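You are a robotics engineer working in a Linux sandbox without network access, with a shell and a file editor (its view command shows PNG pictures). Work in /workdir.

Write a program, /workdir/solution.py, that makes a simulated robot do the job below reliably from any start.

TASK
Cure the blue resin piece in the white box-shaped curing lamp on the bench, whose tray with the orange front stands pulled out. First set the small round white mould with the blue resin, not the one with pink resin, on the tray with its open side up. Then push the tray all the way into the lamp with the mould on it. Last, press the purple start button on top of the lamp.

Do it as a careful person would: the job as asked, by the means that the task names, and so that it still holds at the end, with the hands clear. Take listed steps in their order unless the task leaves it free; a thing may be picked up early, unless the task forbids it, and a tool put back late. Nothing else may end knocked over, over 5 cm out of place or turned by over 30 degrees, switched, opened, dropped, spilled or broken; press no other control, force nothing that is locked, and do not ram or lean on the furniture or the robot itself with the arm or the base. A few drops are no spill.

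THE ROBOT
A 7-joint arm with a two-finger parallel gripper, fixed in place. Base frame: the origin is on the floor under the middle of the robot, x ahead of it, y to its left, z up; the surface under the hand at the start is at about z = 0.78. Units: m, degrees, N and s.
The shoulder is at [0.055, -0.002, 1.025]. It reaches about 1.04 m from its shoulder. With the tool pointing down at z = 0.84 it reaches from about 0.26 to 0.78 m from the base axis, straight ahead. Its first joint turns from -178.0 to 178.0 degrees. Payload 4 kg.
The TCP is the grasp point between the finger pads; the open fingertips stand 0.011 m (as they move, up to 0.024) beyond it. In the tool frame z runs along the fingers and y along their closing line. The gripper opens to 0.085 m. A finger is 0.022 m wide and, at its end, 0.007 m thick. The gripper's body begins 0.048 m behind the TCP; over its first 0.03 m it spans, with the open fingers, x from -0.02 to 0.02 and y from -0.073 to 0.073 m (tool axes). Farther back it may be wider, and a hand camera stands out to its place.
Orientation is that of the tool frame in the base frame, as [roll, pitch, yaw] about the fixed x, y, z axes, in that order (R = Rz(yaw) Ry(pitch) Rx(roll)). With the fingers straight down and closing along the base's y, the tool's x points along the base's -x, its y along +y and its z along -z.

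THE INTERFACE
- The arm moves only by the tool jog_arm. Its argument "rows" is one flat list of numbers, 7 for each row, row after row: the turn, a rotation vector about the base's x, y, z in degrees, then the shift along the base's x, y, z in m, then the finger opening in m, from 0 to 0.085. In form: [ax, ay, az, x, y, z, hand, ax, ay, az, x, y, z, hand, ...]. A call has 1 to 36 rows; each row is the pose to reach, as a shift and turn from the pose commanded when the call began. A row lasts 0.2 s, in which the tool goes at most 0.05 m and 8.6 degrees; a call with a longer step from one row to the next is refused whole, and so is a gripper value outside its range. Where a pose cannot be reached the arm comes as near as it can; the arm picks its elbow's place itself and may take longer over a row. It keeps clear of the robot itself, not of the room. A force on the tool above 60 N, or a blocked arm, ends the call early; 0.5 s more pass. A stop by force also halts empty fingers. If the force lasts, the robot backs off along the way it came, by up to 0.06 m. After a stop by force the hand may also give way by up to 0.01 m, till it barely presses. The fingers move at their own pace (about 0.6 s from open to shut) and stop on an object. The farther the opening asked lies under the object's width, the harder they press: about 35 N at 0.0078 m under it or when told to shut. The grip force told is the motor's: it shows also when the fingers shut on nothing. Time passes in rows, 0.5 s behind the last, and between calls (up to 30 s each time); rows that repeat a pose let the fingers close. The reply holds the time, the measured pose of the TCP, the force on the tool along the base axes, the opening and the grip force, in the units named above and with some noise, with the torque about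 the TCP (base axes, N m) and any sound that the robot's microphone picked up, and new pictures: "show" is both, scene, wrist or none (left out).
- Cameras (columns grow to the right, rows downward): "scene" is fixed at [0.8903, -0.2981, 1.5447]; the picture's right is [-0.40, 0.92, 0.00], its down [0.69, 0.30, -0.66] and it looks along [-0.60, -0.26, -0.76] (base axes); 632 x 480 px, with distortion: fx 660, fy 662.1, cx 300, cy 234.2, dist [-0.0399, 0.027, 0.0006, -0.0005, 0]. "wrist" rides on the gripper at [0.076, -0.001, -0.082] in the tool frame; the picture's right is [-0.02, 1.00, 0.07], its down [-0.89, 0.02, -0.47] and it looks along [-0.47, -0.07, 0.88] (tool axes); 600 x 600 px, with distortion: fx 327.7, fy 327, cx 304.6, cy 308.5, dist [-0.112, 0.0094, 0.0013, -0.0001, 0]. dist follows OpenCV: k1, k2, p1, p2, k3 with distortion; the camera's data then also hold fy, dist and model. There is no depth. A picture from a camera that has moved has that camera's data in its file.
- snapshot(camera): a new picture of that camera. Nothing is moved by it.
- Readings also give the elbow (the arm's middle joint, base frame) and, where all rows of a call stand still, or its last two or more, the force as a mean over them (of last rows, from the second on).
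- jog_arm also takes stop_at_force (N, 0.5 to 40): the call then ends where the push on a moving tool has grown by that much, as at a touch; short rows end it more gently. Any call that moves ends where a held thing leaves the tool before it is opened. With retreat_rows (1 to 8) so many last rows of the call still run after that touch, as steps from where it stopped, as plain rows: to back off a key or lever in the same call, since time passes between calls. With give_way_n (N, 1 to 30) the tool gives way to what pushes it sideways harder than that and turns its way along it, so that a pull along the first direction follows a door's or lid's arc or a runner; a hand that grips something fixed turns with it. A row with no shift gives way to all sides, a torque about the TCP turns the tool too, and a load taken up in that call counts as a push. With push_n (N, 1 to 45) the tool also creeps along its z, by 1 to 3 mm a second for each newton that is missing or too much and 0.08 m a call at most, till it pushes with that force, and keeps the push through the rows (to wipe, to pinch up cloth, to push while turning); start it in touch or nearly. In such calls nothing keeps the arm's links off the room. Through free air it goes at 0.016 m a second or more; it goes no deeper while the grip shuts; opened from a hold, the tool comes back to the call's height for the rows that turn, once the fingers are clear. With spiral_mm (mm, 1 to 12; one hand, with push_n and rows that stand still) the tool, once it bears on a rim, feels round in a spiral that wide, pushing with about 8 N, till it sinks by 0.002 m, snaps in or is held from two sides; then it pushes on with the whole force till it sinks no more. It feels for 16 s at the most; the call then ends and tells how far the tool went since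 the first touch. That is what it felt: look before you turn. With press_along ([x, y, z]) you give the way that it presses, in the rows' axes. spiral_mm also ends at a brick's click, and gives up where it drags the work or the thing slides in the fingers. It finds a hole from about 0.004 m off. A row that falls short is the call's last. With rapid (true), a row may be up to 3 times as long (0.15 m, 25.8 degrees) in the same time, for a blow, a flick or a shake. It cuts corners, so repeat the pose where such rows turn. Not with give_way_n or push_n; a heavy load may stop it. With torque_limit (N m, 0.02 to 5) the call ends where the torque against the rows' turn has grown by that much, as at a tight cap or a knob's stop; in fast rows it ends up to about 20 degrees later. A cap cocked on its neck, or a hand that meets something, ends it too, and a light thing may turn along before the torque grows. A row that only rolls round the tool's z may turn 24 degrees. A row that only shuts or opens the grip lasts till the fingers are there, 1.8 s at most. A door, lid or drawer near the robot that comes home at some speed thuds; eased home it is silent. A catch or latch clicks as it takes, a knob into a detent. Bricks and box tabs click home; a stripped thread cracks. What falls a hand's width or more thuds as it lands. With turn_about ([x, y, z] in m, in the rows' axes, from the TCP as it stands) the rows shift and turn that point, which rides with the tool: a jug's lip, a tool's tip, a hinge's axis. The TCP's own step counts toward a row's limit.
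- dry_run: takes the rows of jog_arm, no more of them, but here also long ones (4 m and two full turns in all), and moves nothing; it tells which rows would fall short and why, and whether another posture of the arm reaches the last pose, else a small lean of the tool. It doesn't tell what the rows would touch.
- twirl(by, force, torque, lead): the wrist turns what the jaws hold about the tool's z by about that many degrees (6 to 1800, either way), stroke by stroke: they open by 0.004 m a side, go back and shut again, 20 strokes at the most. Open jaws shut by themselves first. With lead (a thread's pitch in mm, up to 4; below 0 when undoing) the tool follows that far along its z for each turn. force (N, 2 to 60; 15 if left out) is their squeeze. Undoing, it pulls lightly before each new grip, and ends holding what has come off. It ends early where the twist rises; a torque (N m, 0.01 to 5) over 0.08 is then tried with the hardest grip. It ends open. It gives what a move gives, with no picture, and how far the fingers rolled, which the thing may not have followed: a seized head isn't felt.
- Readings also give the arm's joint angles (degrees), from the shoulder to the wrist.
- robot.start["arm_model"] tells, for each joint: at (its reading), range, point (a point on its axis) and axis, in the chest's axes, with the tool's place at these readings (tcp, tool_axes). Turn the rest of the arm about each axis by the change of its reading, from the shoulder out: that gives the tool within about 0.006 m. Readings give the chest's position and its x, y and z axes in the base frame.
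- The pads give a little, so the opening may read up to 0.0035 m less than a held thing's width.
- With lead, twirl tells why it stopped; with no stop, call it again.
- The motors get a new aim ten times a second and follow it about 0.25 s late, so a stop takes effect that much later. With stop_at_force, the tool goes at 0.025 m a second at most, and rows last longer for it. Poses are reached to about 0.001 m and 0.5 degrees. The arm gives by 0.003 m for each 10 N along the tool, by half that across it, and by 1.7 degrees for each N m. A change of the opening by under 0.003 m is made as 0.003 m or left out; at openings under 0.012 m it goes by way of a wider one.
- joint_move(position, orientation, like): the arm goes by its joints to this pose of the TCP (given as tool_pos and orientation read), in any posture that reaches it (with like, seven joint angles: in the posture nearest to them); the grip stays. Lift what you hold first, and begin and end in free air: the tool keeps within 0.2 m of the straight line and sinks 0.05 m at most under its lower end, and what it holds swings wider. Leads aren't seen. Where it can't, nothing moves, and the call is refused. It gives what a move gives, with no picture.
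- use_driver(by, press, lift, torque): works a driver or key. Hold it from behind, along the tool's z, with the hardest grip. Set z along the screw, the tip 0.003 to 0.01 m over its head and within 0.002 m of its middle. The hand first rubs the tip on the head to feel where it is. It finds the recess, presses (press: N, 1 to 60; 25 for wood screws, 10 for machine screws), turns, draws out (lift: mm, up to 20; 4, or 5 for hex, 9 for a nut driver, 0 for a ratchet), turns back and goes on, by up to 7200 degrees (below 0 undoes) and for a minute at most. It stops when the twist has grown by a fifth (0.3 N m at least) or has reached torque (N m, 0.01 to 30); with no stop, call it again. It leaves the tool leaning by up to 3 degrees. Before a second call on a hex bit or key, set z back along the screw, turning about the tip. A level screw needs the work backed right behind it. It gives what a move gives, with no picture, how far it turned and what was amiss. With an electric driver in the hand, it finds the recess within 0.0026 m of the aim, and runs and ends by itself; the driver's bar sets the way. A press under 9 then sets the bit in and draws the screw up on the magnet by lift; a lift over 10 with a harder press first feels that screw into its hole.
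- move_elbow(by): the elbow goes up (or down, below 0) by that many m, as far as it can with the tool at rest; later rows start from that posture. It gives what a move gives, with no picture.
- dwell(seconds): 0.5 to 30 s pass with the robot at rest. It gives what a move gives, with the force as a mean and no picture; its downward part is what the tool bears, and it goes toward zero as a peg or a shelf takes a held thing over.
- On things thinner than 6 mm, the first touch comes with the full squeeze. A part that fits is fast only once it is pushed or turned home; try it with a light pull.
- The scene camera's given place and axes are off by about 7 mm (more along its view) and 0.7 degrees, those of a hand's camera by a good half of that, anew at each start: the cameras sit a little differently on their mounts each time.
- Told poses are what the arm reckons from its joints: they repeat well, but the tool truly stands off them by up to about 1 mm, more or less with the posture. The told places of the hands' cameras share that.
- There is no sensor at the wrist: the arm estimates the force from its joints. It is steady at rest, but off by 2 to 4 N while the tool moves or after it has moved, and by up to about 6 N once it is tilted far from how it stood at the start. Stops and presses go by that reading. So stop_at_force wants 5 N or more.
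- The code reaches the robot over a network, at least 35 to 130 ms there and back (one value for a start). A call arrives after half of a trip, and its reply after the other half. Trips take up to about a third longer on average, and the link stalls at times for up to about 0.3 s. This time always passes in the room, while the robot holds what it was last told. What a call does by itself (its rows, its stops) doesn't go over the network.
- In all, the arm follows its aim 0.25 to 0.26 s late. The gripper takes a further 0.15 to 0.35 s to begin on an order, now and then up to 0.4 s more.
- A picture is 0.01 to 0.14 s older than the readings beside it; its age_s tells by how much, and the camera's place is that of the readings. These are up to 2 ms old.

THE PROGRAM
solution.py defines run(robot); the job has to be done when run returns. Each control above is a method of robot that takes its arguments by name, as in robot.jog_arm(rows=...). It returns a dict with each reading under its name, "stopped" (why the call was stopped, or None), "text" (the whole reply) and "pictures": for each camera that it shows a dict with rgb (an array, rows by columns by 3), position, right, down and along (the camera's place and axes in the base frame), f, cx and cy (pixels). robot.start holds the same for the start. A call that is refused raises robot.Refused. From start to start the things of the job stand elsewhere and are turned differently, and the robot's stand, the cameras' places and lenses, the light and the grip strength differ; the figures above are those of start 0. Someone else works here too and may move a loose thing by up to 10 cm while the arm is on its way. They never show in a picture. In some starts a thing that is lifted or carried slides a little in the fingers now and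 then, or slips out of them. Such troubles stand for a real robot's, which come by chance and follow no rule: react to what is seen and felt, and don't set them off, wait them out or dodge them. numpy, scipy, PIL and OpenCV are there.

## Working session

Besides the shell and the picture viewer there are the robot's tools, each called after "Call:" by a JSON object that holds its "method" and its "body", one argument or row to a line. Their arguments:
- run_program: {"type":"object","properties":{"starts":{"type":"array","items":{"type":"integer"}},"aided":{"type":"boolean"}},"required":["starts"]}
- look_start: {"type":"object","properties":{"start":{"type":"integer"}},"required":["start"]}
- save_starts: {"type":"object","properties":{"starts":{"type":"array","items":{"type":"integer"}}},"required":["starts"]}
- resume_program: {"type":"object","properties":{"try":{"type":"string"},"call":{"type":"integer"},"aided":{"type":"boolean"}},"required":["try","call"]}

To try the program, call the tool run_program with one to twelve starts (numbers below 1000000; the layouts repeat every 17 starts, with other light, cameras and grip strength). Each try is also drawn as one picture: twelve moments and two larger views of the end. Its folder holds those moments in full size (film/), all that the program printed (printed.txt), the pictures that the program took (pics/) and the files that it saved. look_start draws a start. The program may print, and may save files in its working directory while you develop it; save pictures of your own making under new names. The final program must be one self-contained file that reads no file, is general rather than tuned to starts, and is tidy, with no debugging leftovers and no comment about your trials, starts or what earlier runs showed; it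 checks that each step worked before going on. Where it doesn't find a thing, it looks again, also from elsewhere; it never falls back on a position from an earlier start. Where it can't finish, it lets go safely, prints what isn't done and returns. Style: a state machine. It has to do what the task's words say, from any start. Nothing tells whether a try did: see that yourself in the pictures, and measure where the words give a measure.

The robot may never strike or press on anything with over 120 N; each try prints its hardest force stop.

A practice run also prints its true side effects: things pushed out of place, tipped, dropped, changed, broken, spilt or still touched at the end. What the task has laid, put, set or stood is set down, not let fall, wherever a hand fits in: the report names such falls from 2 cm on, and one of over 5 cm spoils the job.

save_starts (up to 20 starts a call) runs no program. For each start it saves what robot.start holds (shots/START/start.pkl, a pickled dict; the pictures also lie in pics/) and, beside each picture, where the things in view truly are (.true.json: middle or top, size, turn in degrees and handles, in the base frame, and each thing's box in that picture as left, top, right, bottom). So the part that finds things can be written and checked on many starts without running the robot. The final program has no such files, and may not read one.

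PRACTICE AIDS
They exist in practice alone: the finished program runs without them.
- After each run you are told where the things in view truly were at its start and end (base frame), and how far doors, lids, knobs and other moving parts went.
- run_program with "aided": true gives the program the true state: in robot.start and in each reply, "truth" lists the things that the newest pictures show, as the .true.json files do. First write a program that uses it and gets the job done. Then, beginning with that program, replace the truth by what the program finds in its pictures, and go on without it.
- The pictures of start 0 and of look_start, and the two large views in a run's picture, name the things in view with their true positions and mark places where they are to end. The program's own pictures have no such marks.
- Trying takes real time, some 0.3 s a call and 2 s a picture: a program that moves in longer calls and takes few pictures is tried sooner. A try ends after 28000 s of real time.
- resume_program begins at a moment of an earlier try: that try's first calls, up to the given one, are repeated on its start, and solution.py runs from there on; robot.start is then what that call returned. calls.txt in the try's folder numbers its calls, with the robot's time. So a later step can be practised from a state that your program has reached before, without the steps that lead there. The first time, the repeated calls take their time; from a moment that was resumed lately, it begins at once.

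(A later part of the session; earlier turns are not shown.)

View /workdir/dev/m_scene0.png

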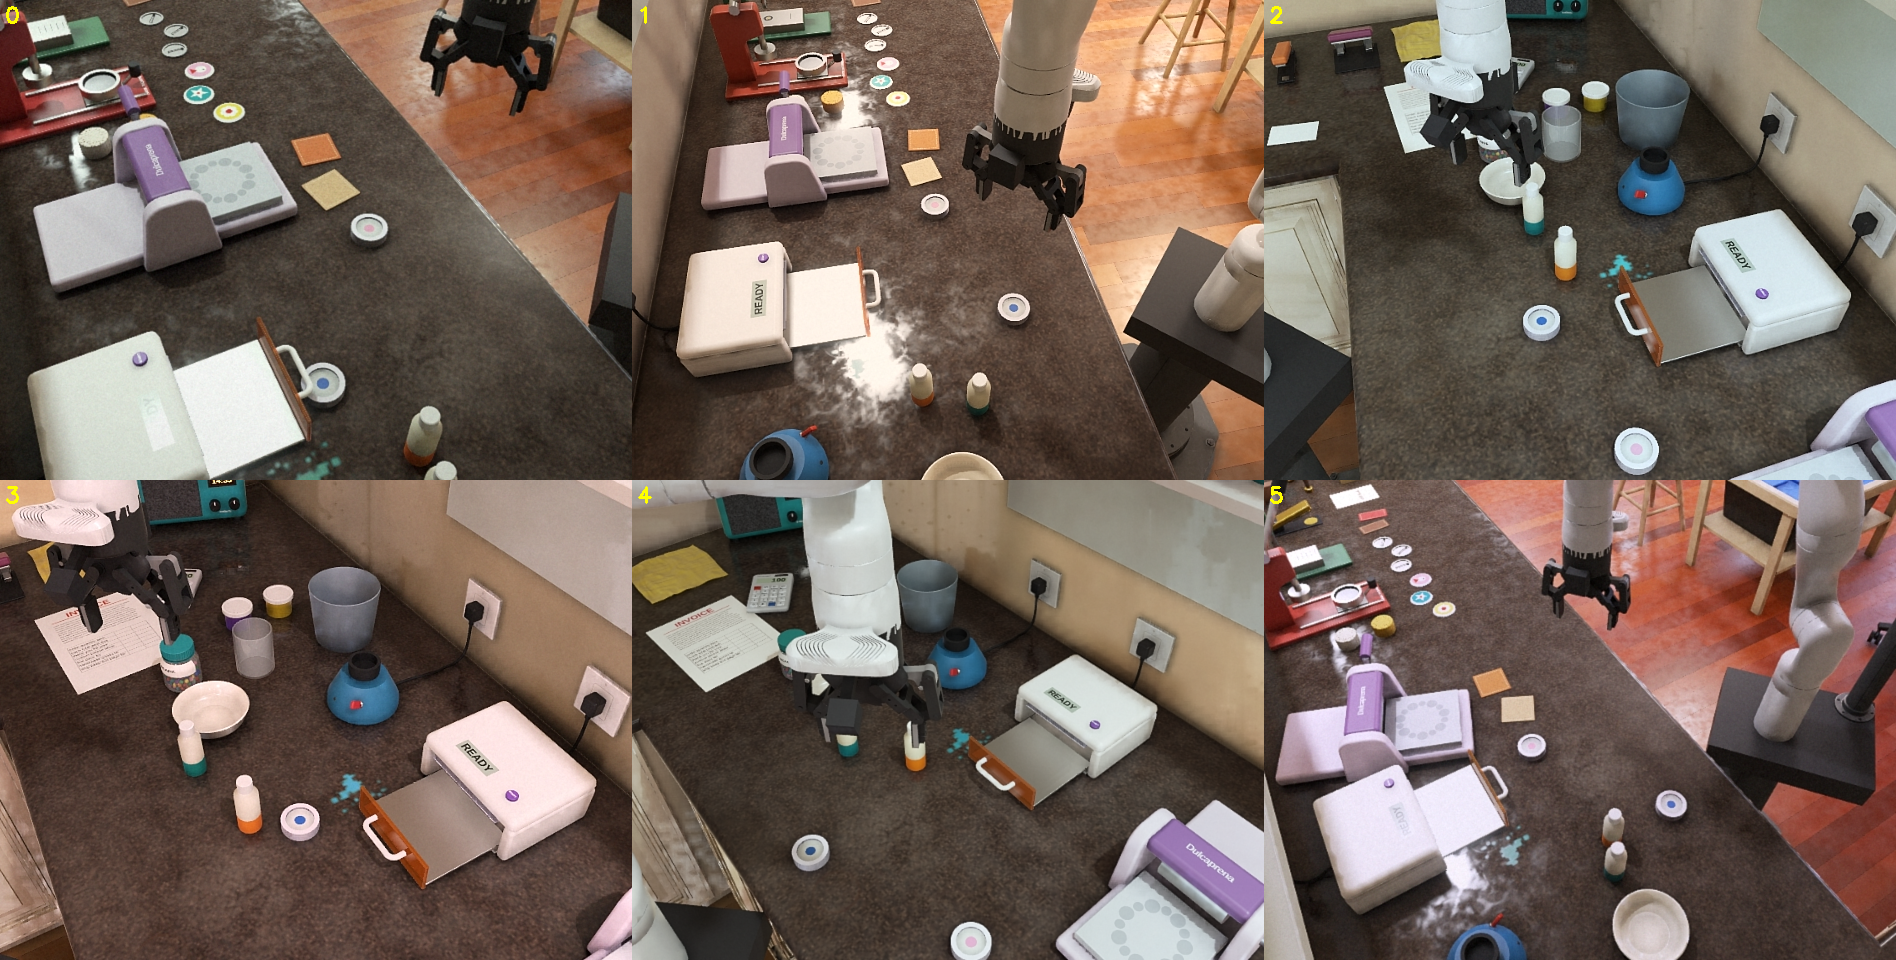

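View /workdir/dev/m_scene1.png

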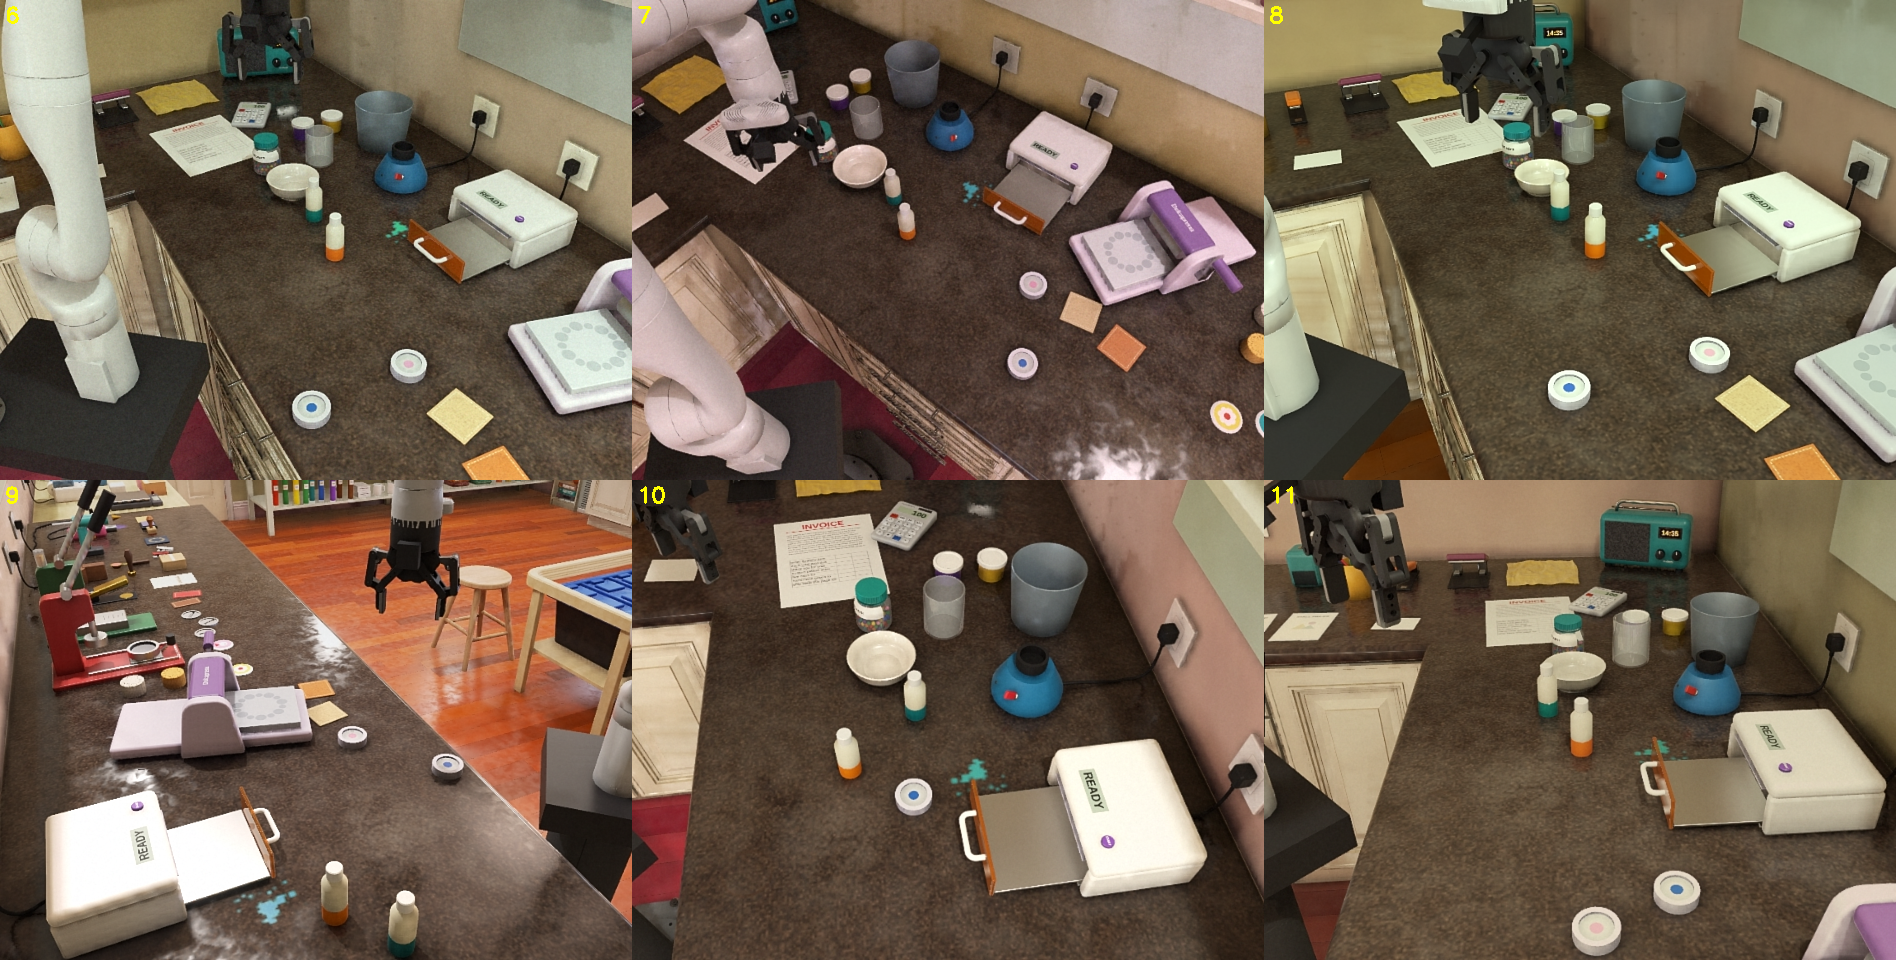

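View /workdir/dev/m_scene2.png

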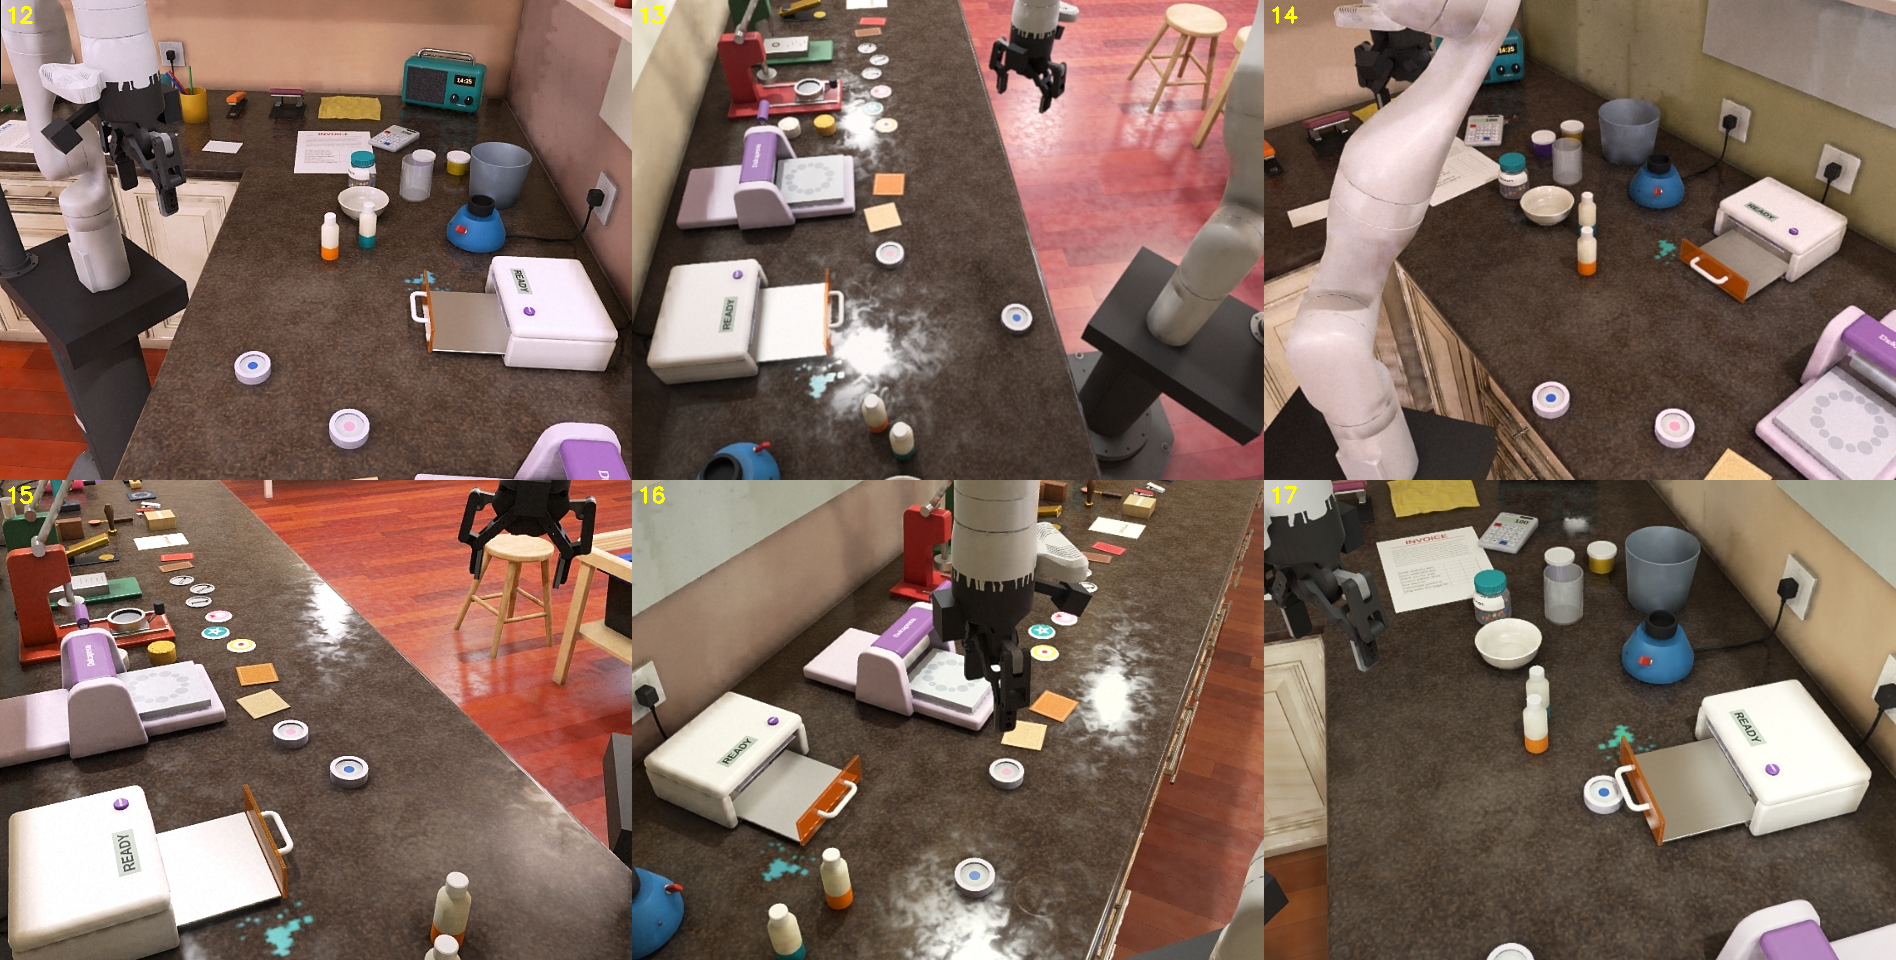

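```bash
cd /workdir; cat > dev/tr.py <<'E'
import json,pickle,numpy as np
for s in range(20):
    d=pickle.load(open(f'shots/{s}/start.pkl','rb'))
    print('==',s,d['tool_pos'],d['orientation'],d['joint angles'],d['pictures']['scene']['position'],d['chest position'])
    seen=[]
    for c in('scene','wrist'):
        for t in json.load(open(f'shots/{s}/pics/000_{c}.true.json'))['things']:
            t.pop('box',None)
            if t in seen: continue
            seen.append(t)
            if 'resin' in t['name']: print('   ',{k:v for k,v in t.items() if k not in('moves',)})
    print('    others',[(t['name'],t.get('centre')) for t in seen if 'resin' not in t['name']])
E
python3 dev/tr.py | sed "s/'//g; s/name: //; s/resin curing lamp//"
```

```text
== 0 [0.1989, -0.3767, 1.0626] [180.0, 0.0, 180.0] [-69.8, 12.8, 0.1, 88.7, 0.0, 78.5, -110.0] [ 0.8903 -0.2981  1.5447] [0.0002, 0.0, 1.0249]
    {resin mould, centre: [0.489, -0.449, 0.788], size: [0.056, 0.056, 0.016], yaw: -62.0, tilt: 0, foot_top_z: [0.78, 0.796]}
    { tray top, top: [0.566, -0.544, 0.79], size: [0.13, 0.12], yaw: -132.0}
    { tray, centre: [0.549, -0.529, 0.795], handles: [[0.492, -0.478, 0.815]], axis: [-0.75, 0.66, 0.0], now: 0.1216, shut_open: [0.0, 0.125]}
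    { start button, centre: [0.587, -0.643, 0.867], handles: [[0.587, -0.643, 0.87]], axis: [0.0, 0.0, -1.0], now: -0.0, shut_open: [0.0, 0.003]}
    {resin mould, centre: [0.216, -0.487, 0.788], size: [0.056, 0.056, 0.016], yaw: -42.0, tilt: 0, foot_top_z: [0.78, 0.796]}
    others [(leather patch, [0.152, -0.577, 0.781]), (leather patch, [0.07, -0.638, 0.781]), (paint bottle, [0.522, -0.311, 0.829]), (embossing roller bed, [0.244, -0.726, 0.818])]
== 1 [0.346, -0.3034, 1.1094] [180.0, 0.1, -180.0] [-29.5, 14.3, 23.5, 79.1, -5.7, 87.7, -127.4] [ 0.7623 -0.1212  1.6174] [0.0001, -0.0002, 1.0248]
    {resin mould, centre: [0.292, -0.307, 0.78], size: [0.056, 0.056, 0.016], yaw: 174.0, tilt: 0, foot_top_z: [0.772, 0.788]}
    { tray top, top: [0.471, -0.593, 0.782], size: [0.13, 0.12], yaw: -136.0}
    { tray, centre: [0.455, -0.576, 0.788], handles: [[0.402, -0.522, 0.807]], axis: [-0.7, 0.71, 0.0], now: 0.125, shut_open: [0.0, 0.125]}
    { start button, centre: [0.488, -0.695, 0.859], handles: [[0.488, -0.695, 0.862]], axis: [0.0, 0.0, -1.0], now: -0.0, shut_open: [0.0, 0.003]}
    others [(paint bottle, [0.47, -0.269, 0.821]), (paint bottle, [0.507, -0.349, 0.821]), (bead dish, [0.605, -0.209, 0.792]), (paint shaker power switch, [0.656, -0.442, 0.819])]
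== 2 [0.3355, -0.3069, 1.0624] [179.9, 0.0, -179.9] [-47.9, 14.3, 0.4, 86.8, -0.1, 79.0, -131.5] [-0.1492 -0.6861  1.5353] [0.0001, -0.0001, 1.0249]
    {resin mould, centre: [0.332, -0.374, 0.787], size: [0.056, 0.056, 0.016], yaw: 130.0, tilt: 0, foot_top_z: [0.779, 0.795]}
    { tray top, top: [0.454, -0.555, 0.789], size: [0.13, 0.12], yaw: -134.0}
    { tray, centre: [0.438, -0.539, 0.795], handles: [[0.383, -0.486, 0.814]], axis: [-0.72, 0.7, 0.0], now: 0.125, shut_open: [0.0, 0.125]}
    { start button, centre: [0.474, -0.657, 0.866], handles: [[0.474, -0.657, 0.869]], axis: [0.0, 0.0, -1.0], now: -0.0, shut_open: [0.0, 0.003]}
    {resin mould, centre: [0.212, -0.585, 0.787], size: [0.056, 0.056, 0.016], yaw: -44.0, tilt: 0, foot_top_z: [0.779, 0.795]}
    others [(paint bottle, [0.446, -0.353, 0.828]), (paint bottle, [0.512, -0.253, 0.828]), (bead dish, [0.579, -0.167, 0.799]), (paint shaker power switch, [0.635, -0.4, 0.826]), (paint shaker cup, [0.696, -0.399, 0.856]), (paint shaker, [0.696, -0.399, 0.812])]
== 3 [0.3964, -0.2325, 1.1381] [180.0, 0.0, -179.9] [-18.1, 13.2, 22.7, 75.2, -5.1, 92.6, -140.0] [-0.0977 -0.5872  1.5434] [-0.0002, 0.0, 1.0248]
    {resin mould, centre: [0.441, -0.398, 0.791], size: [0.056, 0.056, 0.016], yaw: 51.0, tilt: 0, foot_top_z: [0.783, 0.799]}
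    { tray top, top: [0.487, -0.584, 0.793], size: [0.13, 0.12], yaw: -135.0}
    { tray, centre: [0.471, -0.568, 0.798], handles: [[0.417, -0.515, 0.818]], axis: [-0.71, 0.71, 0.0], now: 0.1165, shut_open: [0.0, 0.125]}
    { start button, centre: [0.499, -0.681, 0.87], handles: [[0.499, -0.681, 0.873]], axis: [0.0, 0.0, -1.0], now: -0.0, shut_open: [0.0, 0.003]}
    others [(paint bottle, [0.424, -0.327, 0.832]), (paint bottle, [0.504, -0.206, 0.832]), (bead dish, [0.611, -0.193, 0.802]), (lid, [0.696, -0.101, 0.862])]
== 4 [0.1645, -0.3384, 1.1547] [-180.0, 0.0, -180.0] [-73.0, 5.5, 0.1, 80.7, 0.0, 93.7, -106.9] [-0.2842 -0.4696  1.6202] [0.0001, 0.0001, 1.025]
    {resin mould, centre: [0.241, -0.192, 0.797], size: [0.056, 0.056, 0.016], yaw: -94.0, tilt: 0, foot_top_z: [0.789, 0.805]}
    { tray top, top: [0.468, -0.529, 0.799], size: [0.13, 0.12], yaw: -134.0}
    { tray, centre: [0.452, -0.513, 0.804], handles: [[0.398, -0.46, 0.824]], axis: [-0.72, 0.7, 0.0], now: 0.125, shut_open: [0.0, 0.125]}
    { start button, centre: [0.487, -0.631, 0.876], handles: [[0.487, -0.631, 0.879]], axis: [0.0, 0.0, -1.0], now: -0.0, shut_open: [0.0, 0.003]}
    {resin mould, centre: [0.118, -0.452, 0.797], size: [0.056, 0.056, 0.016], yaw: -44.0, tilt: 0, foot_top_z: [0.789, 0.805]}
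    others [(paint bottle, [0.447, -0.327, 0.838]), (leather patch, [0.049, -0.539, 0.79])]
== 5 [0.2288, -0.3983, 1.0742] [-180.0, 0.0, 179.9] [-65.7, 16.7, 2.1, 81.3, -0.6, 82.0, -112.3] [ 0.8898 -0.1886  1.661 ] [-0.0001, -0.0001, 1.0248]
    {resin mould, centre: [0.372, -0.174, 0.796], size: [0.056, 0.056, 0.016], yaw: -106.0, tilt: 0, foot_top_z: [0.788, 0.804]}
    { tray top, top: [0.519, -0.554, 0.798], size: [0.13, 0.12], yaw: -130.0}
    { tray, centre: [0.502, -0.539, 0.803], handles: [[0.443, -0.491, 0.823]], axis: [-0.77, 0.64, 0.0], now: 0.1208, shut_open: [0.0, 0.125]}
    { start button, centre: [0.543, -0.652, 0.875], handles: [[0.543, -0.652, 0.878]], axis: [0.0, 0.0, -1.0], now: -0.0, shut_open: [0.0, 0.003]}
    {resin mould, centre: [0.336, -0.471, 0.796], size: [0.056, 0.056, 0.016], yaw: -40.0, tilt: 0, foot_top_z: [0.788, 0.804]}
    others [(leather patch, [0.247, -0.541, 0.79]), (leather patch, [0.196, -0.628, 0.79]), (paint bottle, [0.472, -0.259, 0.837]), (embossing roller bed, [0.37, -0.696, 0.826]), (paint bottle, [0.529, -0.238, 0.837])]
== 6 [0.412, -0.2037, 1.1398] [-180.0, 0.0, -180.0] [-10.8, 12.9, 26.0, 75.4, -5.6, 92.9, -144.0] [-0.4625 -0.4589  1.4791] [0.0001, -0.0001, 1.0248]
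    {resin mould, centre: [0.027, -0.348, 0.79], size: [0.056, 0.056, 0.016], yaw: 173.0, tilt: 0, foot_top_z: [0.782, 0.798]}
    { tray top, top: [0.461, -0.568, 0.792], size: [0.13, 0.12], yaw: -139.0}
    { tray, centre: [0.446, -0.551, 0.797], handles: [[0.396, -0.494, 0.817]], axis: [-0.65, 0.76, 0.0], now: 0.1152, shut_open: [0.0, 0.125]}
    { start button, centre: [0.464, -0.665, 0.869], handles: [[0.464, -0.665, 0.872]], axis: [0.0, 0.0, -1.0], now: -0.0, shut_open: [0.0, 0.003]}
    others [(paint bottle, [0.397, -0.32, 0.831]), (paint bottle, [0.519, -0.254, 0.831]), (bead dish, [0.613, -0.186, 0.804]), (lid, [0.704, -0.101, 0.861]), (paint shaker power switch, [0.648, -0.423, 0.829]), (pony bead jar, [0.704, -0.101, 0.823])]
== 7 [0.444, -0.1201, 1.0631] [-180.0, 0.0, 180.0] [7.8, 13.7, 32.9, 89.4, -7.6, 79.1, -154.3] [-0.1467 -0.3039  1.6502] [0.0001, -0.0002, 1.0248]
    {resin mould, centre: [0.121, -0.49, 0.79], size: [0.056, 0.056, 0.016], yaw: -131.0, tilt: 0, foot_top_z: [0.782, 0.798]}
    { tray top, top: [0.513, -0.604, 0.792], size: [0.13, 0.12], yaw: -137.0}
    { tray, centre: [0.497, -0.587, 0.797], handles: [[0.445, -0.532, 0.817]], axis: [-0.68, 0.73, 0.0], now: 0.1183, shut_open: [0.0, 0.125]}
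    { start button, centre: [0.523, -0.702, 0.869], handles: [[0.523, -0.702, 0.872]], axis: [0.0, 0.0, -1.0], now: -0.0, shut_open: [0.0, 0.003]}
    others [(paint bottle, [0.458, -0.31, 0.831]), (paint bottle, [0.561, -0.289, 0.831]), (bead dish, [0.651, -0.218, 0.802]), (lid, [0.739, -0.129, 0.861]), (pony bead jar, [0.739, -0.129, 0.823])]
== 8 [0.2555, -0.2762, 1.1313] [-180.0, 0.0, 180.0] [-53.4, 3.2, 1.7, 87.5, -0.1, 89.2, -125.0] [-0.3244 -0.6479  1.42  ] [0.0, -0.0002, 1.0247]
    {resin mould, centre: [0.194, -0.385, 0.787], size: [0.056, 0.056, 0.016], yaw: -93.0, tilt: 0, foot_top_z: [0.779, 0.795]}
    { tray top, top: [0.575, -0.489, 0.789], size: [0.13, 0.12], yaw: -130.0}
    { tray, centre: [0.557, -0.474, 0.794], handles: [[0.499, -0.425, 0.814]], axis: [-0.77, 0.64, 0.0], now: 0.125, shut_open: [0.0, 0.125]}
    { start button, centre: [0.602, -0.59, 0.866], handles: [[0.602, -0.59, 0.869]], axis: [0.0, 0.0, -1.0], now: -0.0, shut_open: [0.0, 0.003]}
    {resin mould, centre: [0.336, -0.537, 0.787], size: [0.056, 0.056, 0.016], yaw: -40.0, tilt: 0, foot_top_z: [0.779, 0.795]}
    others [(paint bottle, [0.506, -0.285, 0.828])]
== 9 [0.1305, -0.4033, 1.0635] [180.0, 0.1, 179.8] [-80.0, 13.8, 0.5, 87.3, -0.2, 78.9, -99.8] [ 0.9905 -0.2521  1.4272] [0.0001, 0.0, 1.0247]
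    {resin mould, centre: [0.159, -0.31, 0.781], size: [0.056, 0.056, 0.016], yaw: 9.0, tilt: 0, foot_top_z: [0.773, 0.789]}
    { tray top, top: [0.48, -0.619, 0.783], size: [0.13, 0.12], yaw: -139.0}
    { tray, centre: [0.464, -0.602, 0.788], handles: [[0.414, -0.545, 0.808]], axis: [-0.66, 0.75, 0.0], now: 0.125, shut_open: [0.0, 0.125]}
    { start button, centre: [0.49, -0.723, 0.86], handles: [[0.49, -0.723, 0.863]], axis: [0.0, 0.0, -1.0], now: -0.0, shut_open: [0.0, 0.003]}
    {resin mould, centre: [0.123, -0.5, 0.781], size: [0.056, 0.056, 0.016], yaw: -49.0, tilt: 0, foot_top_z: [0.773, 0.789]}
    others [(leather patch, [0.048, -0.582, 0.775]), (embossing roller bed, [0.122, -0.694, 0.811]), (leather patch, [-0.04, -0.633, 0.775]), (embossing roller crank, [0.141, -0.791, 0.851])]
== 10 [0.4265, -0.0658, 1.0831] [-180.0, 0.0, -180.0] [31.0, 10.1, 50.2, 91.7, -7.9, 81.8, -160.1] [ 0.1034 -0.7505  1.6089] [0.0001, -0.0, 1.0248]
    {resin mould, centre: [0.461, -0.424, 0.795], size: [0.056, 0.056, 0.016], yaw: 70.0, tilt: 0, foot_top_z: [0.787, 0.803]}
    { tray top, top: [0.517, -0.6, 0.797], size: [0.13, 0.12], yaw: -133.0}
    { tray, centre: [0.5, -0.584, 0.803], handles: [[0.445, -0.532, 0.822]], axis: [-0.73, 0.68, 0.0], now: 0.1197, shut_open: [0.0, 0.125]}
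    { start button, centre: [0.534, -0.698, 0.875], handles: [[0.534, -0.698, 0.878]], axis: [0.0, 0.0, -1.0], now: -0.0, shut_open: [0.0, 0.003]}
    others [(paint bottle, [0.439, -0.311, 0.836]), (lid, [0.714, -0.113, 0.866]), (bead dish, [0.632, -0.207, 0.807]), (pony bead jar, [0.714, -0.113, 0.829]), (paint bottle, [0.592, -0.318, 0.836])]
== 11 [0.1359, -0.3514, 1.1496] [180.0, -0.1, -180.0] [-77.0, 6.1, 1.0, 81.0, 0.0, 92.9, -101.9] [-0.1506 -0.9112  1.372 ] [-0.0002, -0.0001, 1.0249]
    {resin mould, centre: [0.331, -0.618, 0.787], size: [0.056, 0.056, 0.016], yaw: -125.0, tilt: 0, foot_top_z: [0.779, 0.795]}
    { tray top, top: [0.532, -0.537, 0.789], size: [0.13, 0.12], yaw: -133.0}
    { tray, centre: [0.515, -0.521, 0.794], handles: [[0.46, -0.469, 0.814]], axis: [-0.73, 0.69, 0.0], now: 0.1218, shut_open: [0.0, 0.125]}
    { start button, centre: [0.55, -0.637, 0.866], handles: [[0.55, -0.637, 0.869]], axis: [0.0, 0.0, -1.0], now: -0.0, shut_open: [0.0, 0.003]}
    {resin mould, centre: [0.222, -0.583, 0.787], size: [0.056, 0.056, 0.016], yaw: -43.0, tilt: 0, foot_top_z: [0.779, 0.795]}
    others []
== 12 [-0.0015, -0.3766, 1.1073] [-179.9, -0.1, -180.0] [-99.3, 9.3, 0.1, 85.0, 0.1, 85.6, -80.6] [-0.2898 -0.948   1.4367] [-0.0001, 0.0001, 1.0247]
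    {resin mould, centre: [0.081, -0.443, 0.787], size: [0.056, 0.056, 0.016], yaw: 134.0, tilt: 0, foot_top_z: [0.779, 0.795]}
    { tray top, top: [0.413, -0.63, 0.789], size: [0.13, 0.12], yaw: -140.0}
    { tray, centre: [0.398, -0.612, 0.794], handles: [[0.35, -0.554, 0.814]], axis: [-0.64, 0.77, 0.0], now: 0.1146, shut_open: [0.0, 0.125]}
    { start button, centre: [0.415, -0.726, 0.866], handles: [[0.415, -0.726, 0.869]], axis: [0.0, 0.0, -1.0], now: -0.0, shut_open: [0.0, 0.003]}
    {resin mould, centre: [0.101, -0.629, 0.787], size: [0.056, 0.056, 0.016], yaw: -50.0, tilt: 0, foot_top_z: [0.779, 0.795]}
    others []
== 13 [0.0218, -0.4291, 1.0604] [180.0, 0.0, -180.0] [-94.9, 16.8, 0.5, 83.8, -0.1, 79.4, -84.5] [ 0.7211 -0.0564  1.6279] [0.0, -0.0, 1.0249]
    {resin mould, centre: [0.269, -0.235, 0.786], size: [0.056, 0.056, 0.016], yaw: -63.0, tilt: 0, foot_top_z: [0.778, 0.794]}
    { tray top, top: [0.545, -0.558, 0.788], size: [0.13, 0.12], yaw: -133.0}
    { tray, centre: [0.528, -0.542, 0.793], handles: [[0.473, -0.49, 0.813]], axis: [-0.73, 0.69, 0.0], now: 0.1206, shut_open: [0.0, 0.125]}
    { start button, centre: [0.562, -0.657, 0.865], handles: [[0.562, -0.657, 0.868]], axis: [0.0, 0.0, -1.0], now: -0.0, shut_open: [0.0, 0.003]}
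    {resin mould, centre: [0.313, -0.52, 0.786], size: [0.056, 0.056, 0.016], yaw: -43.0, tilt: 0, foot_top_z: [0.778, 0.794]}
    others [(leather patch, [0.162, -0.667, 0.78]), (leather patch, [0.246, -0.608, 0.78])]
== 14 [0.376, 0.0266, 1.1543] [-179.9, 0.2, 180.0] [111.7, -27.1, 70.2, 87.8, 26.0, 100.8, 141.6] [-0.3091 -0.3918  1.5143] [0.0001, -0.0, 1.0247]
    {resin mould, centre: [0.201, -0.213, 0.788], size: [0.056, 0.056, 0.016], yaw: 144.0, tilt: 0, foot_top_z: [0.78, 0.796]}
    { tray top, top: [0.596, -0.477, 0.79], size: [0.13, 0.12], yaw: -128.0}
    { tray, centre: [0.578, -0.463, 0.795], handles: [[0.518, -0.416, 0.815]], axis: [-0.78, 0.62, 0.0], now: 0.1114, shut_open: [0.0, 0.125]}
    { start button, centre: [0.614, -0.568, 0.867], handles: [[0.614, -0.568, 0.87]], axis: [0.0, 0.0, -1.0], now: -0.0, shut_open: [0.0, 0.003]}
    others [(paint bottle, [0.517, -0.195, 0.829])]
== 15 [0.1656, -0.3379, 1.1035] [-179.9, 0.0, -180.0] [-71.6, 5.5, 1.4, 90.1, -0.1, 84.3, -107.0] [ 0.9507 -0.3466  1.3994] [0.0001, 0.0001, 1.0248]
    {resin mould, centre: [0.224, -0.52, 0.795], size: [0.056, 0.056, 0.016], yaw: 145.0, tilt: 0, foot_top_z: [0.787, 0.803]}
    { tray top, top: [0.458, -0.637, 0.797], size: [0.13, 0.12], yaw: -141.0}
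    { tray, centre: [0.443, -0.619, 0.803], handles: [[0.395, -0.56, 0.822]], axis: [-0.63, 0.77, 0.0], now: 0.125, shut_open: [0.0, 0.125]}
    { start button, centre: [0.465, -0.741, 0.875], handles: [[0.465, -0.741, 0.878]], axis: [0.0, 0.0, -1.0], now: -0.0, shut_open: [0.0, 0.003]}
    {resin mould, centre: [0.161, -0.634, 0.795], size: [0.056, 0.056, 0.016], yaw: -51.0, tilt: 0, foot_top_z: [0.787, 0.803]}
    others [(paint bottle, [0.466, -0.341, 0.836])]
== 16 [0.2794, -0.2519, 1.138] [180.0, 0.0, -180.0] [-47.4, 2.6, 1.9, 86.9, -0.1, 90.5, -130.7] [0.4632 0.2405 1.5406] [0.0, -0.0, 1.0248]
    {resin mould, centre: [0.279, -0.281, 0.793], size: [0.056, 0.056, 0.016], yaw: -19.0, tilt: 0, foot_top_z: [0.785, 0.801]}
    { tray top, top: [0.502, -0.52, 0.795], size: [0.13, 0.12], yaw: -133.0}
    { tray, centre: [0.485, -0.505, 0.8], handles: [[0.43, -0.452, 0.82]], axis: [-0.73, 0.69, 0.0], now: 0.1115, shut_open: [0.0, 0.125]}
    { start button, centre: [0.512, -0.613, 0.872], handles: [[0.512, -0.613, 0.875]], axis: [0.0, 0.0, -1.0], now: -0.0, shut_open: [0.0, 0.003]}
    {resin mould, centre: [0.164, -0.462, 0.793], size: [0.056, 0.056, 0.016], yaw: -43.0, tilt: 0, foot_top_z: [0.785, 0.801]}
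    others [(paint bottle, [0.465, -0.308, 0.834]), (paint bottle, [0.538, -0.242, 0.834])]
== 17 [0.2731, -0.2584, 1.1246] [180.0, 0.0, 180.0] [-48.7, 2.8, 2.2, 89.2, -0.1, 88.0, -129.1] [-0.013  -0.7197  1.5125] [0.0001, 0.0, 1.0248]
    {resin mould, centre: [0.489, -0.449, 0.788], size: [0.056, 0.056, 0.016], yaw: -62.0, tilt: 0, foot_top_z: [0.78, 0.796]}
    { tray top, top: [0.566, -0.544, 0.79], size: [0.13, 0.12], yaw: -132.0}
    { tray, centre: [0.549, -0.528, 0.795], handles: [[0.492, -0.478, 0.815]], axis: [-0.75, 0.66, 0.0], now: 0.1216, shut_open: [0.0, 0.125]}
    { start button, centre: [0.587, -0.643, 0.867], handles: [[0.587, -0.643, 0.87]], axis: [0.0, 0.0, -1.0], now: -0.0, shut_open: [0.0, 0.003]}
    {resin mould, centre: [0.216, -0.487, 0.788], size: [0.056, 0.056, 0.016], yaw: -42.0, tilt: 0, foot_top_z: [0.78, 0.796]}
    others [(paint bottle, [0.522, -0.311, 0.829]), (paint bottle, [0.575, -0.278, 0.829])]
== 18 [0.1894, -0.419, 1.0448] [-180.0, 0.0, 180.0] [-72.0, 18.3, 1.5, 84.6, -0.5, 77.2, -106.5] [0.5453 0.1806 1.5131] [0.0, -0.0, 1.0247]
    {resin mould, centre: [0.292, -0.307, 0.78], size: [0.056, 0.056, 0.016], yaw: 174.0, tilt: 0, foot_top_z: [0.772, 0.788]}
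    { tray top, top: [0.471, -0.593, 0.782], size: [0.13, 0.12], yaw: -136.0}
    { tray, centre: [0.455, -0.576, 0.788], handles: [[0.402, -0.522, 0.807]], axis: [-0.7, 0.71, 0.0], now: 0.125, shut_open: [0.0, 0.125]}
    { start button, centre: [0.488, -0.695, 0.859], handles: [[0.488, -0.695, 0.862]], axis: [0.0, 0.0, -1.0], now: -0.0, shut_open: [0.0, 0.003]}
    {resin mould, centre: [0.172, -0.559, 0.78], size: [0.056, 0.056, 0.016], yaw: -46.0, tilt: 0, foot_top_z: [0.772, 0.788]}
    others [(leather patch, [0.102, -0.645, 0.774]), (paint bottle, [0.47, -0.269, 0.821]), (paint bottle, [0.507, -0.349, 0.821]), (stamping top drawer, [0.232, -0.418, 0.634]), (leather patch, [0.017, -0.701, 0.774]), (embossing roller bed, [0.184, -0.8, 0.81])]
== 19 [0.408, -0.2121, 1.1423] [179.9, 0.0, -180.0] [-14.3, 13.0, 23.3, 74.7, -5.2, 93.3, -143.1] [-0.4757 -0.8346  1.6055] [0.0001, 0.0001, 1.0248]
    {resin mould, centre: [0.332, -0.374, 0.787], size: [0.056, 0.056, 0.016], yaw: 130.0, tilt: 0, foot_top_z: [0.779, 0.795]}
    { tray top, top: [0.454, -0.555, 0.789], size: [0.13, 0.12], yaw: -134.0}
    { tray, centre: [0.438, -0.539, 0.795], handles: [[0.383, -0.486, 0.814]], axis: [-0.72, 0.7, 0.0], now: 0.125, shut_open: [0.0, 0.125]}
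    { start button, centre: [0.474, -0.657, 0.866], handles: [[0.474, -0.657, 0.869]], axis: [0.0, 0.0, -1.0], now: -0.0, shut_open: [0.0, 0.003]}
    others [(paint bottle, [0.512, -0.253, 0.828]), (paint bottle, [0.446, -0.353, 0.828]), (bead dish, [0.579, -0.167, 0.799]), (lid, [0.663, -0.074, 0.858]), (paint shaker power switch, [0.635, -0.4, 0.826]), (pony bead jar, [0.663, -0.074, 0.821]), (paint shaker cup, [0.696, -0.399, 0.856])]
```

View /workdir/dev/m_wrist0.png

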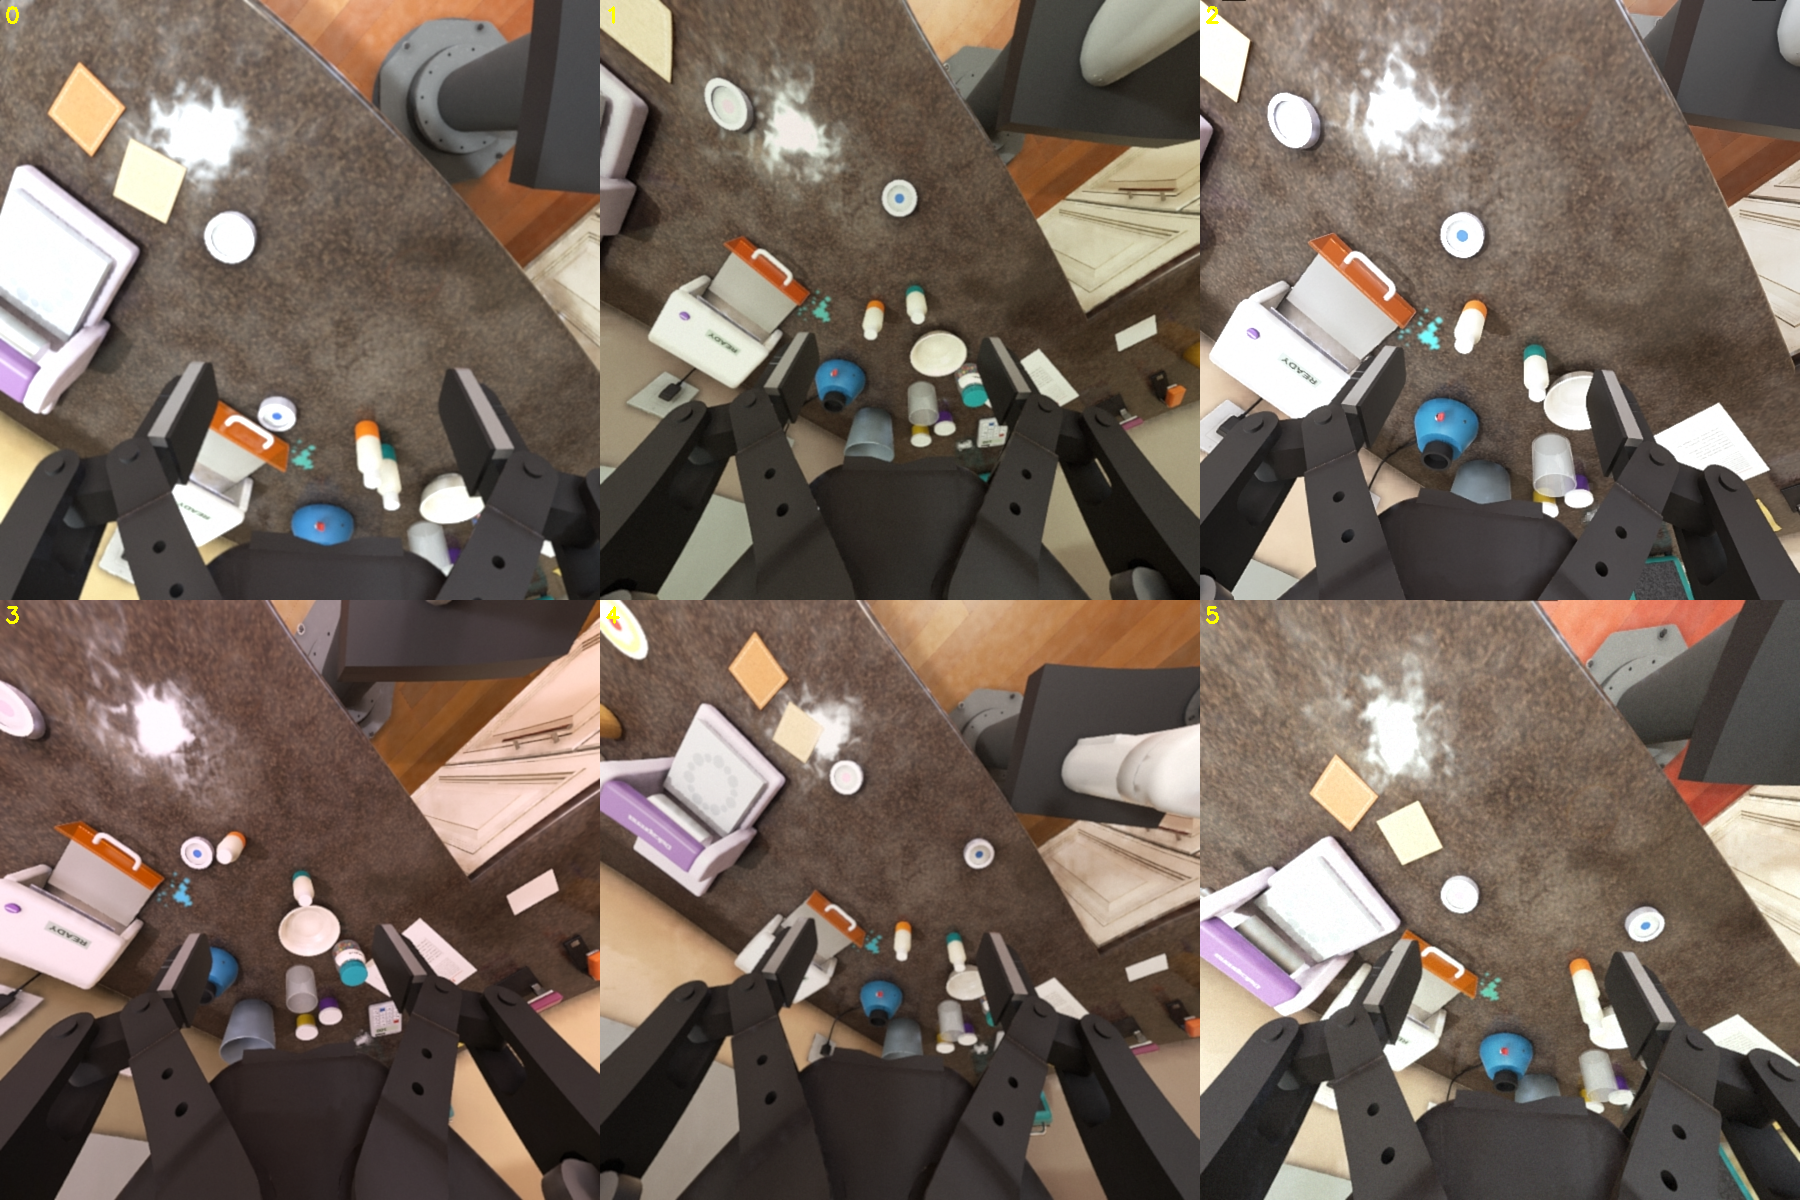

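```bash
cd /workdir; cat > dev/cams.py <<'E'
import json,pickle,numpy as np
from scipy.spatial.transform import Rotation as Ro
np.set_printoptions(precision=3,suppress=True,linewidth=200)
for s in range(20):
    d=pickle.load(open(f'shots/{s}/start.pkl','rb'))
    R=Ro.from_euler('xyz',d['orientation'],degrees=True).as_matrix()
    w=d['pictures']['wrist']; c=d['pictures']['scene']
    print(s,R.T@(w['position']-d['tool_pos']),R.T@w['along'],R.T@w['right'],w['f'],w['rgb'].shape,w['model'],w['dist'][:2],'|',c['f'],c['rgb'].shape,c['model'])
    T={t['name']:t for t in json.load(open(f'shots/{s}/pics/000_scene.true.json'))['things']}
    tt=T['resin curing lamp tray top'];tr=T['resin curing lamp tray'];b=T['resin curing lamp start button']
    a=np.array(tr['handles'][0])-tt['top']; a[2]=0; a/=np.linalg.norm(a); l=np.array([-a[1],a[0],0])
    M=np.array([a,l,[0,0,1]])
    print('      handle',M@(np.array(tr['handles'][0])-tt['top']),'button',M@(np.array(b['handles'][0])-tt['top'])+[tr['now'],0,0],tr['now'])
E
python3 dev/cams.py
```

```text
0 [ 0.075 -0.001 -0.082] [-0.465 -0.067  0.883] [-0.018  0.998  0.067] 327.7 (600, 600, 3) radial [-0.112  0.009] | 660.0 (480, 632, 3) radial
      handle [0.099 0.    0.025] button [0.04 0.06 0.08] 0.1216
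1 [ 0.075  0.002 -0.077] [-0.494  0.043  0.869] [ 0.049  0.999 -0.021] 226.2 (600, 600, 3) radial [-0.107  0.025] | 537.6 (480, 632, 3) radial
      handle [0.099 0.    0.025] button [0.04  0.059 0.08 ] 0.125
2 [ 0.074  0.006 -0.079] [-0.473 -0.027  0.88 ] [0.079 0.994 0.072] 272.5 (600, 600, 3) radial [-0.077  0.013] | 617.4 (480, 632, 3) radial
      handle [0.099 0.    0.025] button [0.04  0.059 0.08 ] 0.125
3 [ 0.076  0.    -0.078] [-0.465  0.038  0.885] [-0.025  0.998 -0.056] 236.3 (600, 600, 3) radial [-0.068  0.035] | 653.5 (480, 632, 3) radial
      handle [0.098 0.    0.025] button [0.04  0.061 0.08 ] 0.1165
4 [ 0.083 -0.003 -0.082] [-0.476 -0.003  0.88 ] [0.069 0.997 0.041] 234.4 (600, 600, 3) radial [-0.12   0.033] | 628.0 (480, 632, 3) radial
      handle [ 0.098 -0.     0.025] button [0.04  0.059 0.08 ] 0.125
5 [ 0.082 -0.003 -0.079] [-0.496 -0.031  0.868] [0.038 0.998 0.057] 261.9 (600, 600, 3) radial [-0.092  0.033] | 519.5 (480, 632, 3) radial
      handle [0.099 0.    0.025] button [0.04 0.06 0.08] 0.1208
6 [ 0.075  0.    -0.079] [-0.436  0.046  0.899] [0.105 0.994 0.001] 213.4 (600, 600, 3) radial [-0.073  0.02 ] | 562.8 (480, 632, 3) radial
      handle [0.098 0.    0.025] button [0.04  0.062 0.08 ] 0.1152
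7 [ 0.084 -0.004 -0.08 ] [-0.358 -0.028  0.933] [-0.077  0.997  0.   ] 273.7 (600, 600, 3) radial [-0.132  0.021] | 462.6 (480, 632, 3) radial
      handle [ 0.099 -0.     0.025] button [0.04 0.06 0.08] 0.1183
8 [ 0.076 -0.003 -0.08 ] [-0.346  0.051  0.937] [ 0.088  0.996 -0.022] 267.7 (600, 600, 3) radial [-0.081  0.023] | 640.2 (480, 632, 3) radial
      handle [ 0.099 -0.     0.025] button [0.039 0.06  0.08 ] 0.125
9 [ 0.085 -0.003 -0.083] [-0.356  0.014  0.934] [ 0.032  0.999 -0.003] 263.2 (600, 600, 3) radial [-0.132  0.039] | 565.9 (480, 632, 3) radial
      handle [0.099 0.    0.025] button [0.041 0.062 0.08 ] 0.125
10 [ 0.083 -0.005 -0.083] [-0.368 -0.006  0.93 ] [0.02  1.    0.014] 276.3 (600, 600, 3) radial [-0.109  0.03 ] | 608.8 (480, 632, 3) radial
      handle [0.099 0.    0.025] button [0.04  0.06  0.081] 0.1197
11 [ 0.08   0.004 -0.081] [-0.384  0.06   0.921] [-0.03   0.997 -0.077] 249.7 (600, 600, 3) radial [-0.145  0.04 ] | 634.3 (480, 632, 3) radial
      handle [0.099 0.    0.025] button [0.04 0.06 0.08] 0.1218
12 [ 0.077 -0.004 -0.079] [-0.453  0.049  0.89 ] [ 0.105  0.994 -0.001] 244.4 (600, 600, 3) radial [-0.112  0.036] | 550.4 (480, 632, 3) radial
      handle [ 0.099 -0.     0.025] button [0.039 0.06  0.08 ] 0.1146
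13 [ 0.083 -0.004 -0.08 ] [-0.478 -0.006  0.878] [-0.014  1.    -0.   ] 245.5 (600, 600, 3) radial [-0.131  0.037] | 498.4 (480, 632, 3) radial
      handle [ 0.099 -0.     0.025] button [0.04 0.06 0.08] 0.1206
14 [ 0.075  0.005 -0.08 ] [-0.388  0.01   0.922] [-0.038  0.999 -0.027] 253.7 (600, 600, 3) radial [-0.141  0.049] | 582.1 (480, 632, 3) radial
      handle [0.099 0.    0.025] button [0.041 0.061 0.08 ] 0.1114
15 [ 0.077  0.002 -0.081] [-0.496  0.025  0.868] [0.082 0.996 0.019] 289.7 (600, 600, 3) radial [-0.113  0.026] | 640.6 (480, 632, 3) radial
      handle [0.099 0.    0.025] button [0.04  0.06  0.081] 0.125
16 [ 0.078  0.004 -0.083] [-0.432 -0.003  0.902] [-0.032  0.999 -0.012] 254.2 (600, 600, 3) radial [-0.112  0.044] | 653.5 (480, 632, 3) radial
      handle [ 0.099 -0.     0.025] button [0.04  0.061 0.08 ] 0.1115
17 [ 0.075  0.001 -0.08 ] [-0.414 -0.014  0.91 ] [-0.019  1.     0.007] 240.3 (600, 600, 3) radial [-0.11   0.016] | 649.5 (480, 632, 3) radial
      handle [0.099 0.    0.025] button [0.04 0.06 0.08] 0.1216
18 [ 0.077  0.002 -0.078] [-0.43  -0.038  0.902] [-0.037  0.999  0.024] 257.2 (600, 600, 3) radial [-0.127  0.033] | 634.3 (480, 632, 3) radial
      handle [0.099 0.    0.025] button [0.04  0.059 0.08 ] 0.125
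19 [ 0.082 -0.005 -0.079] [-0.431  0.02   0.902] [-0.005  1.    -0.024] 256.2 (600, 600, 3) radial [-0.088  0.034] | 640.6 (480, 632, 3) radial
      handle [0.099 0.    0.025] button [0.04  0.059 0.08 ] 0.125
```

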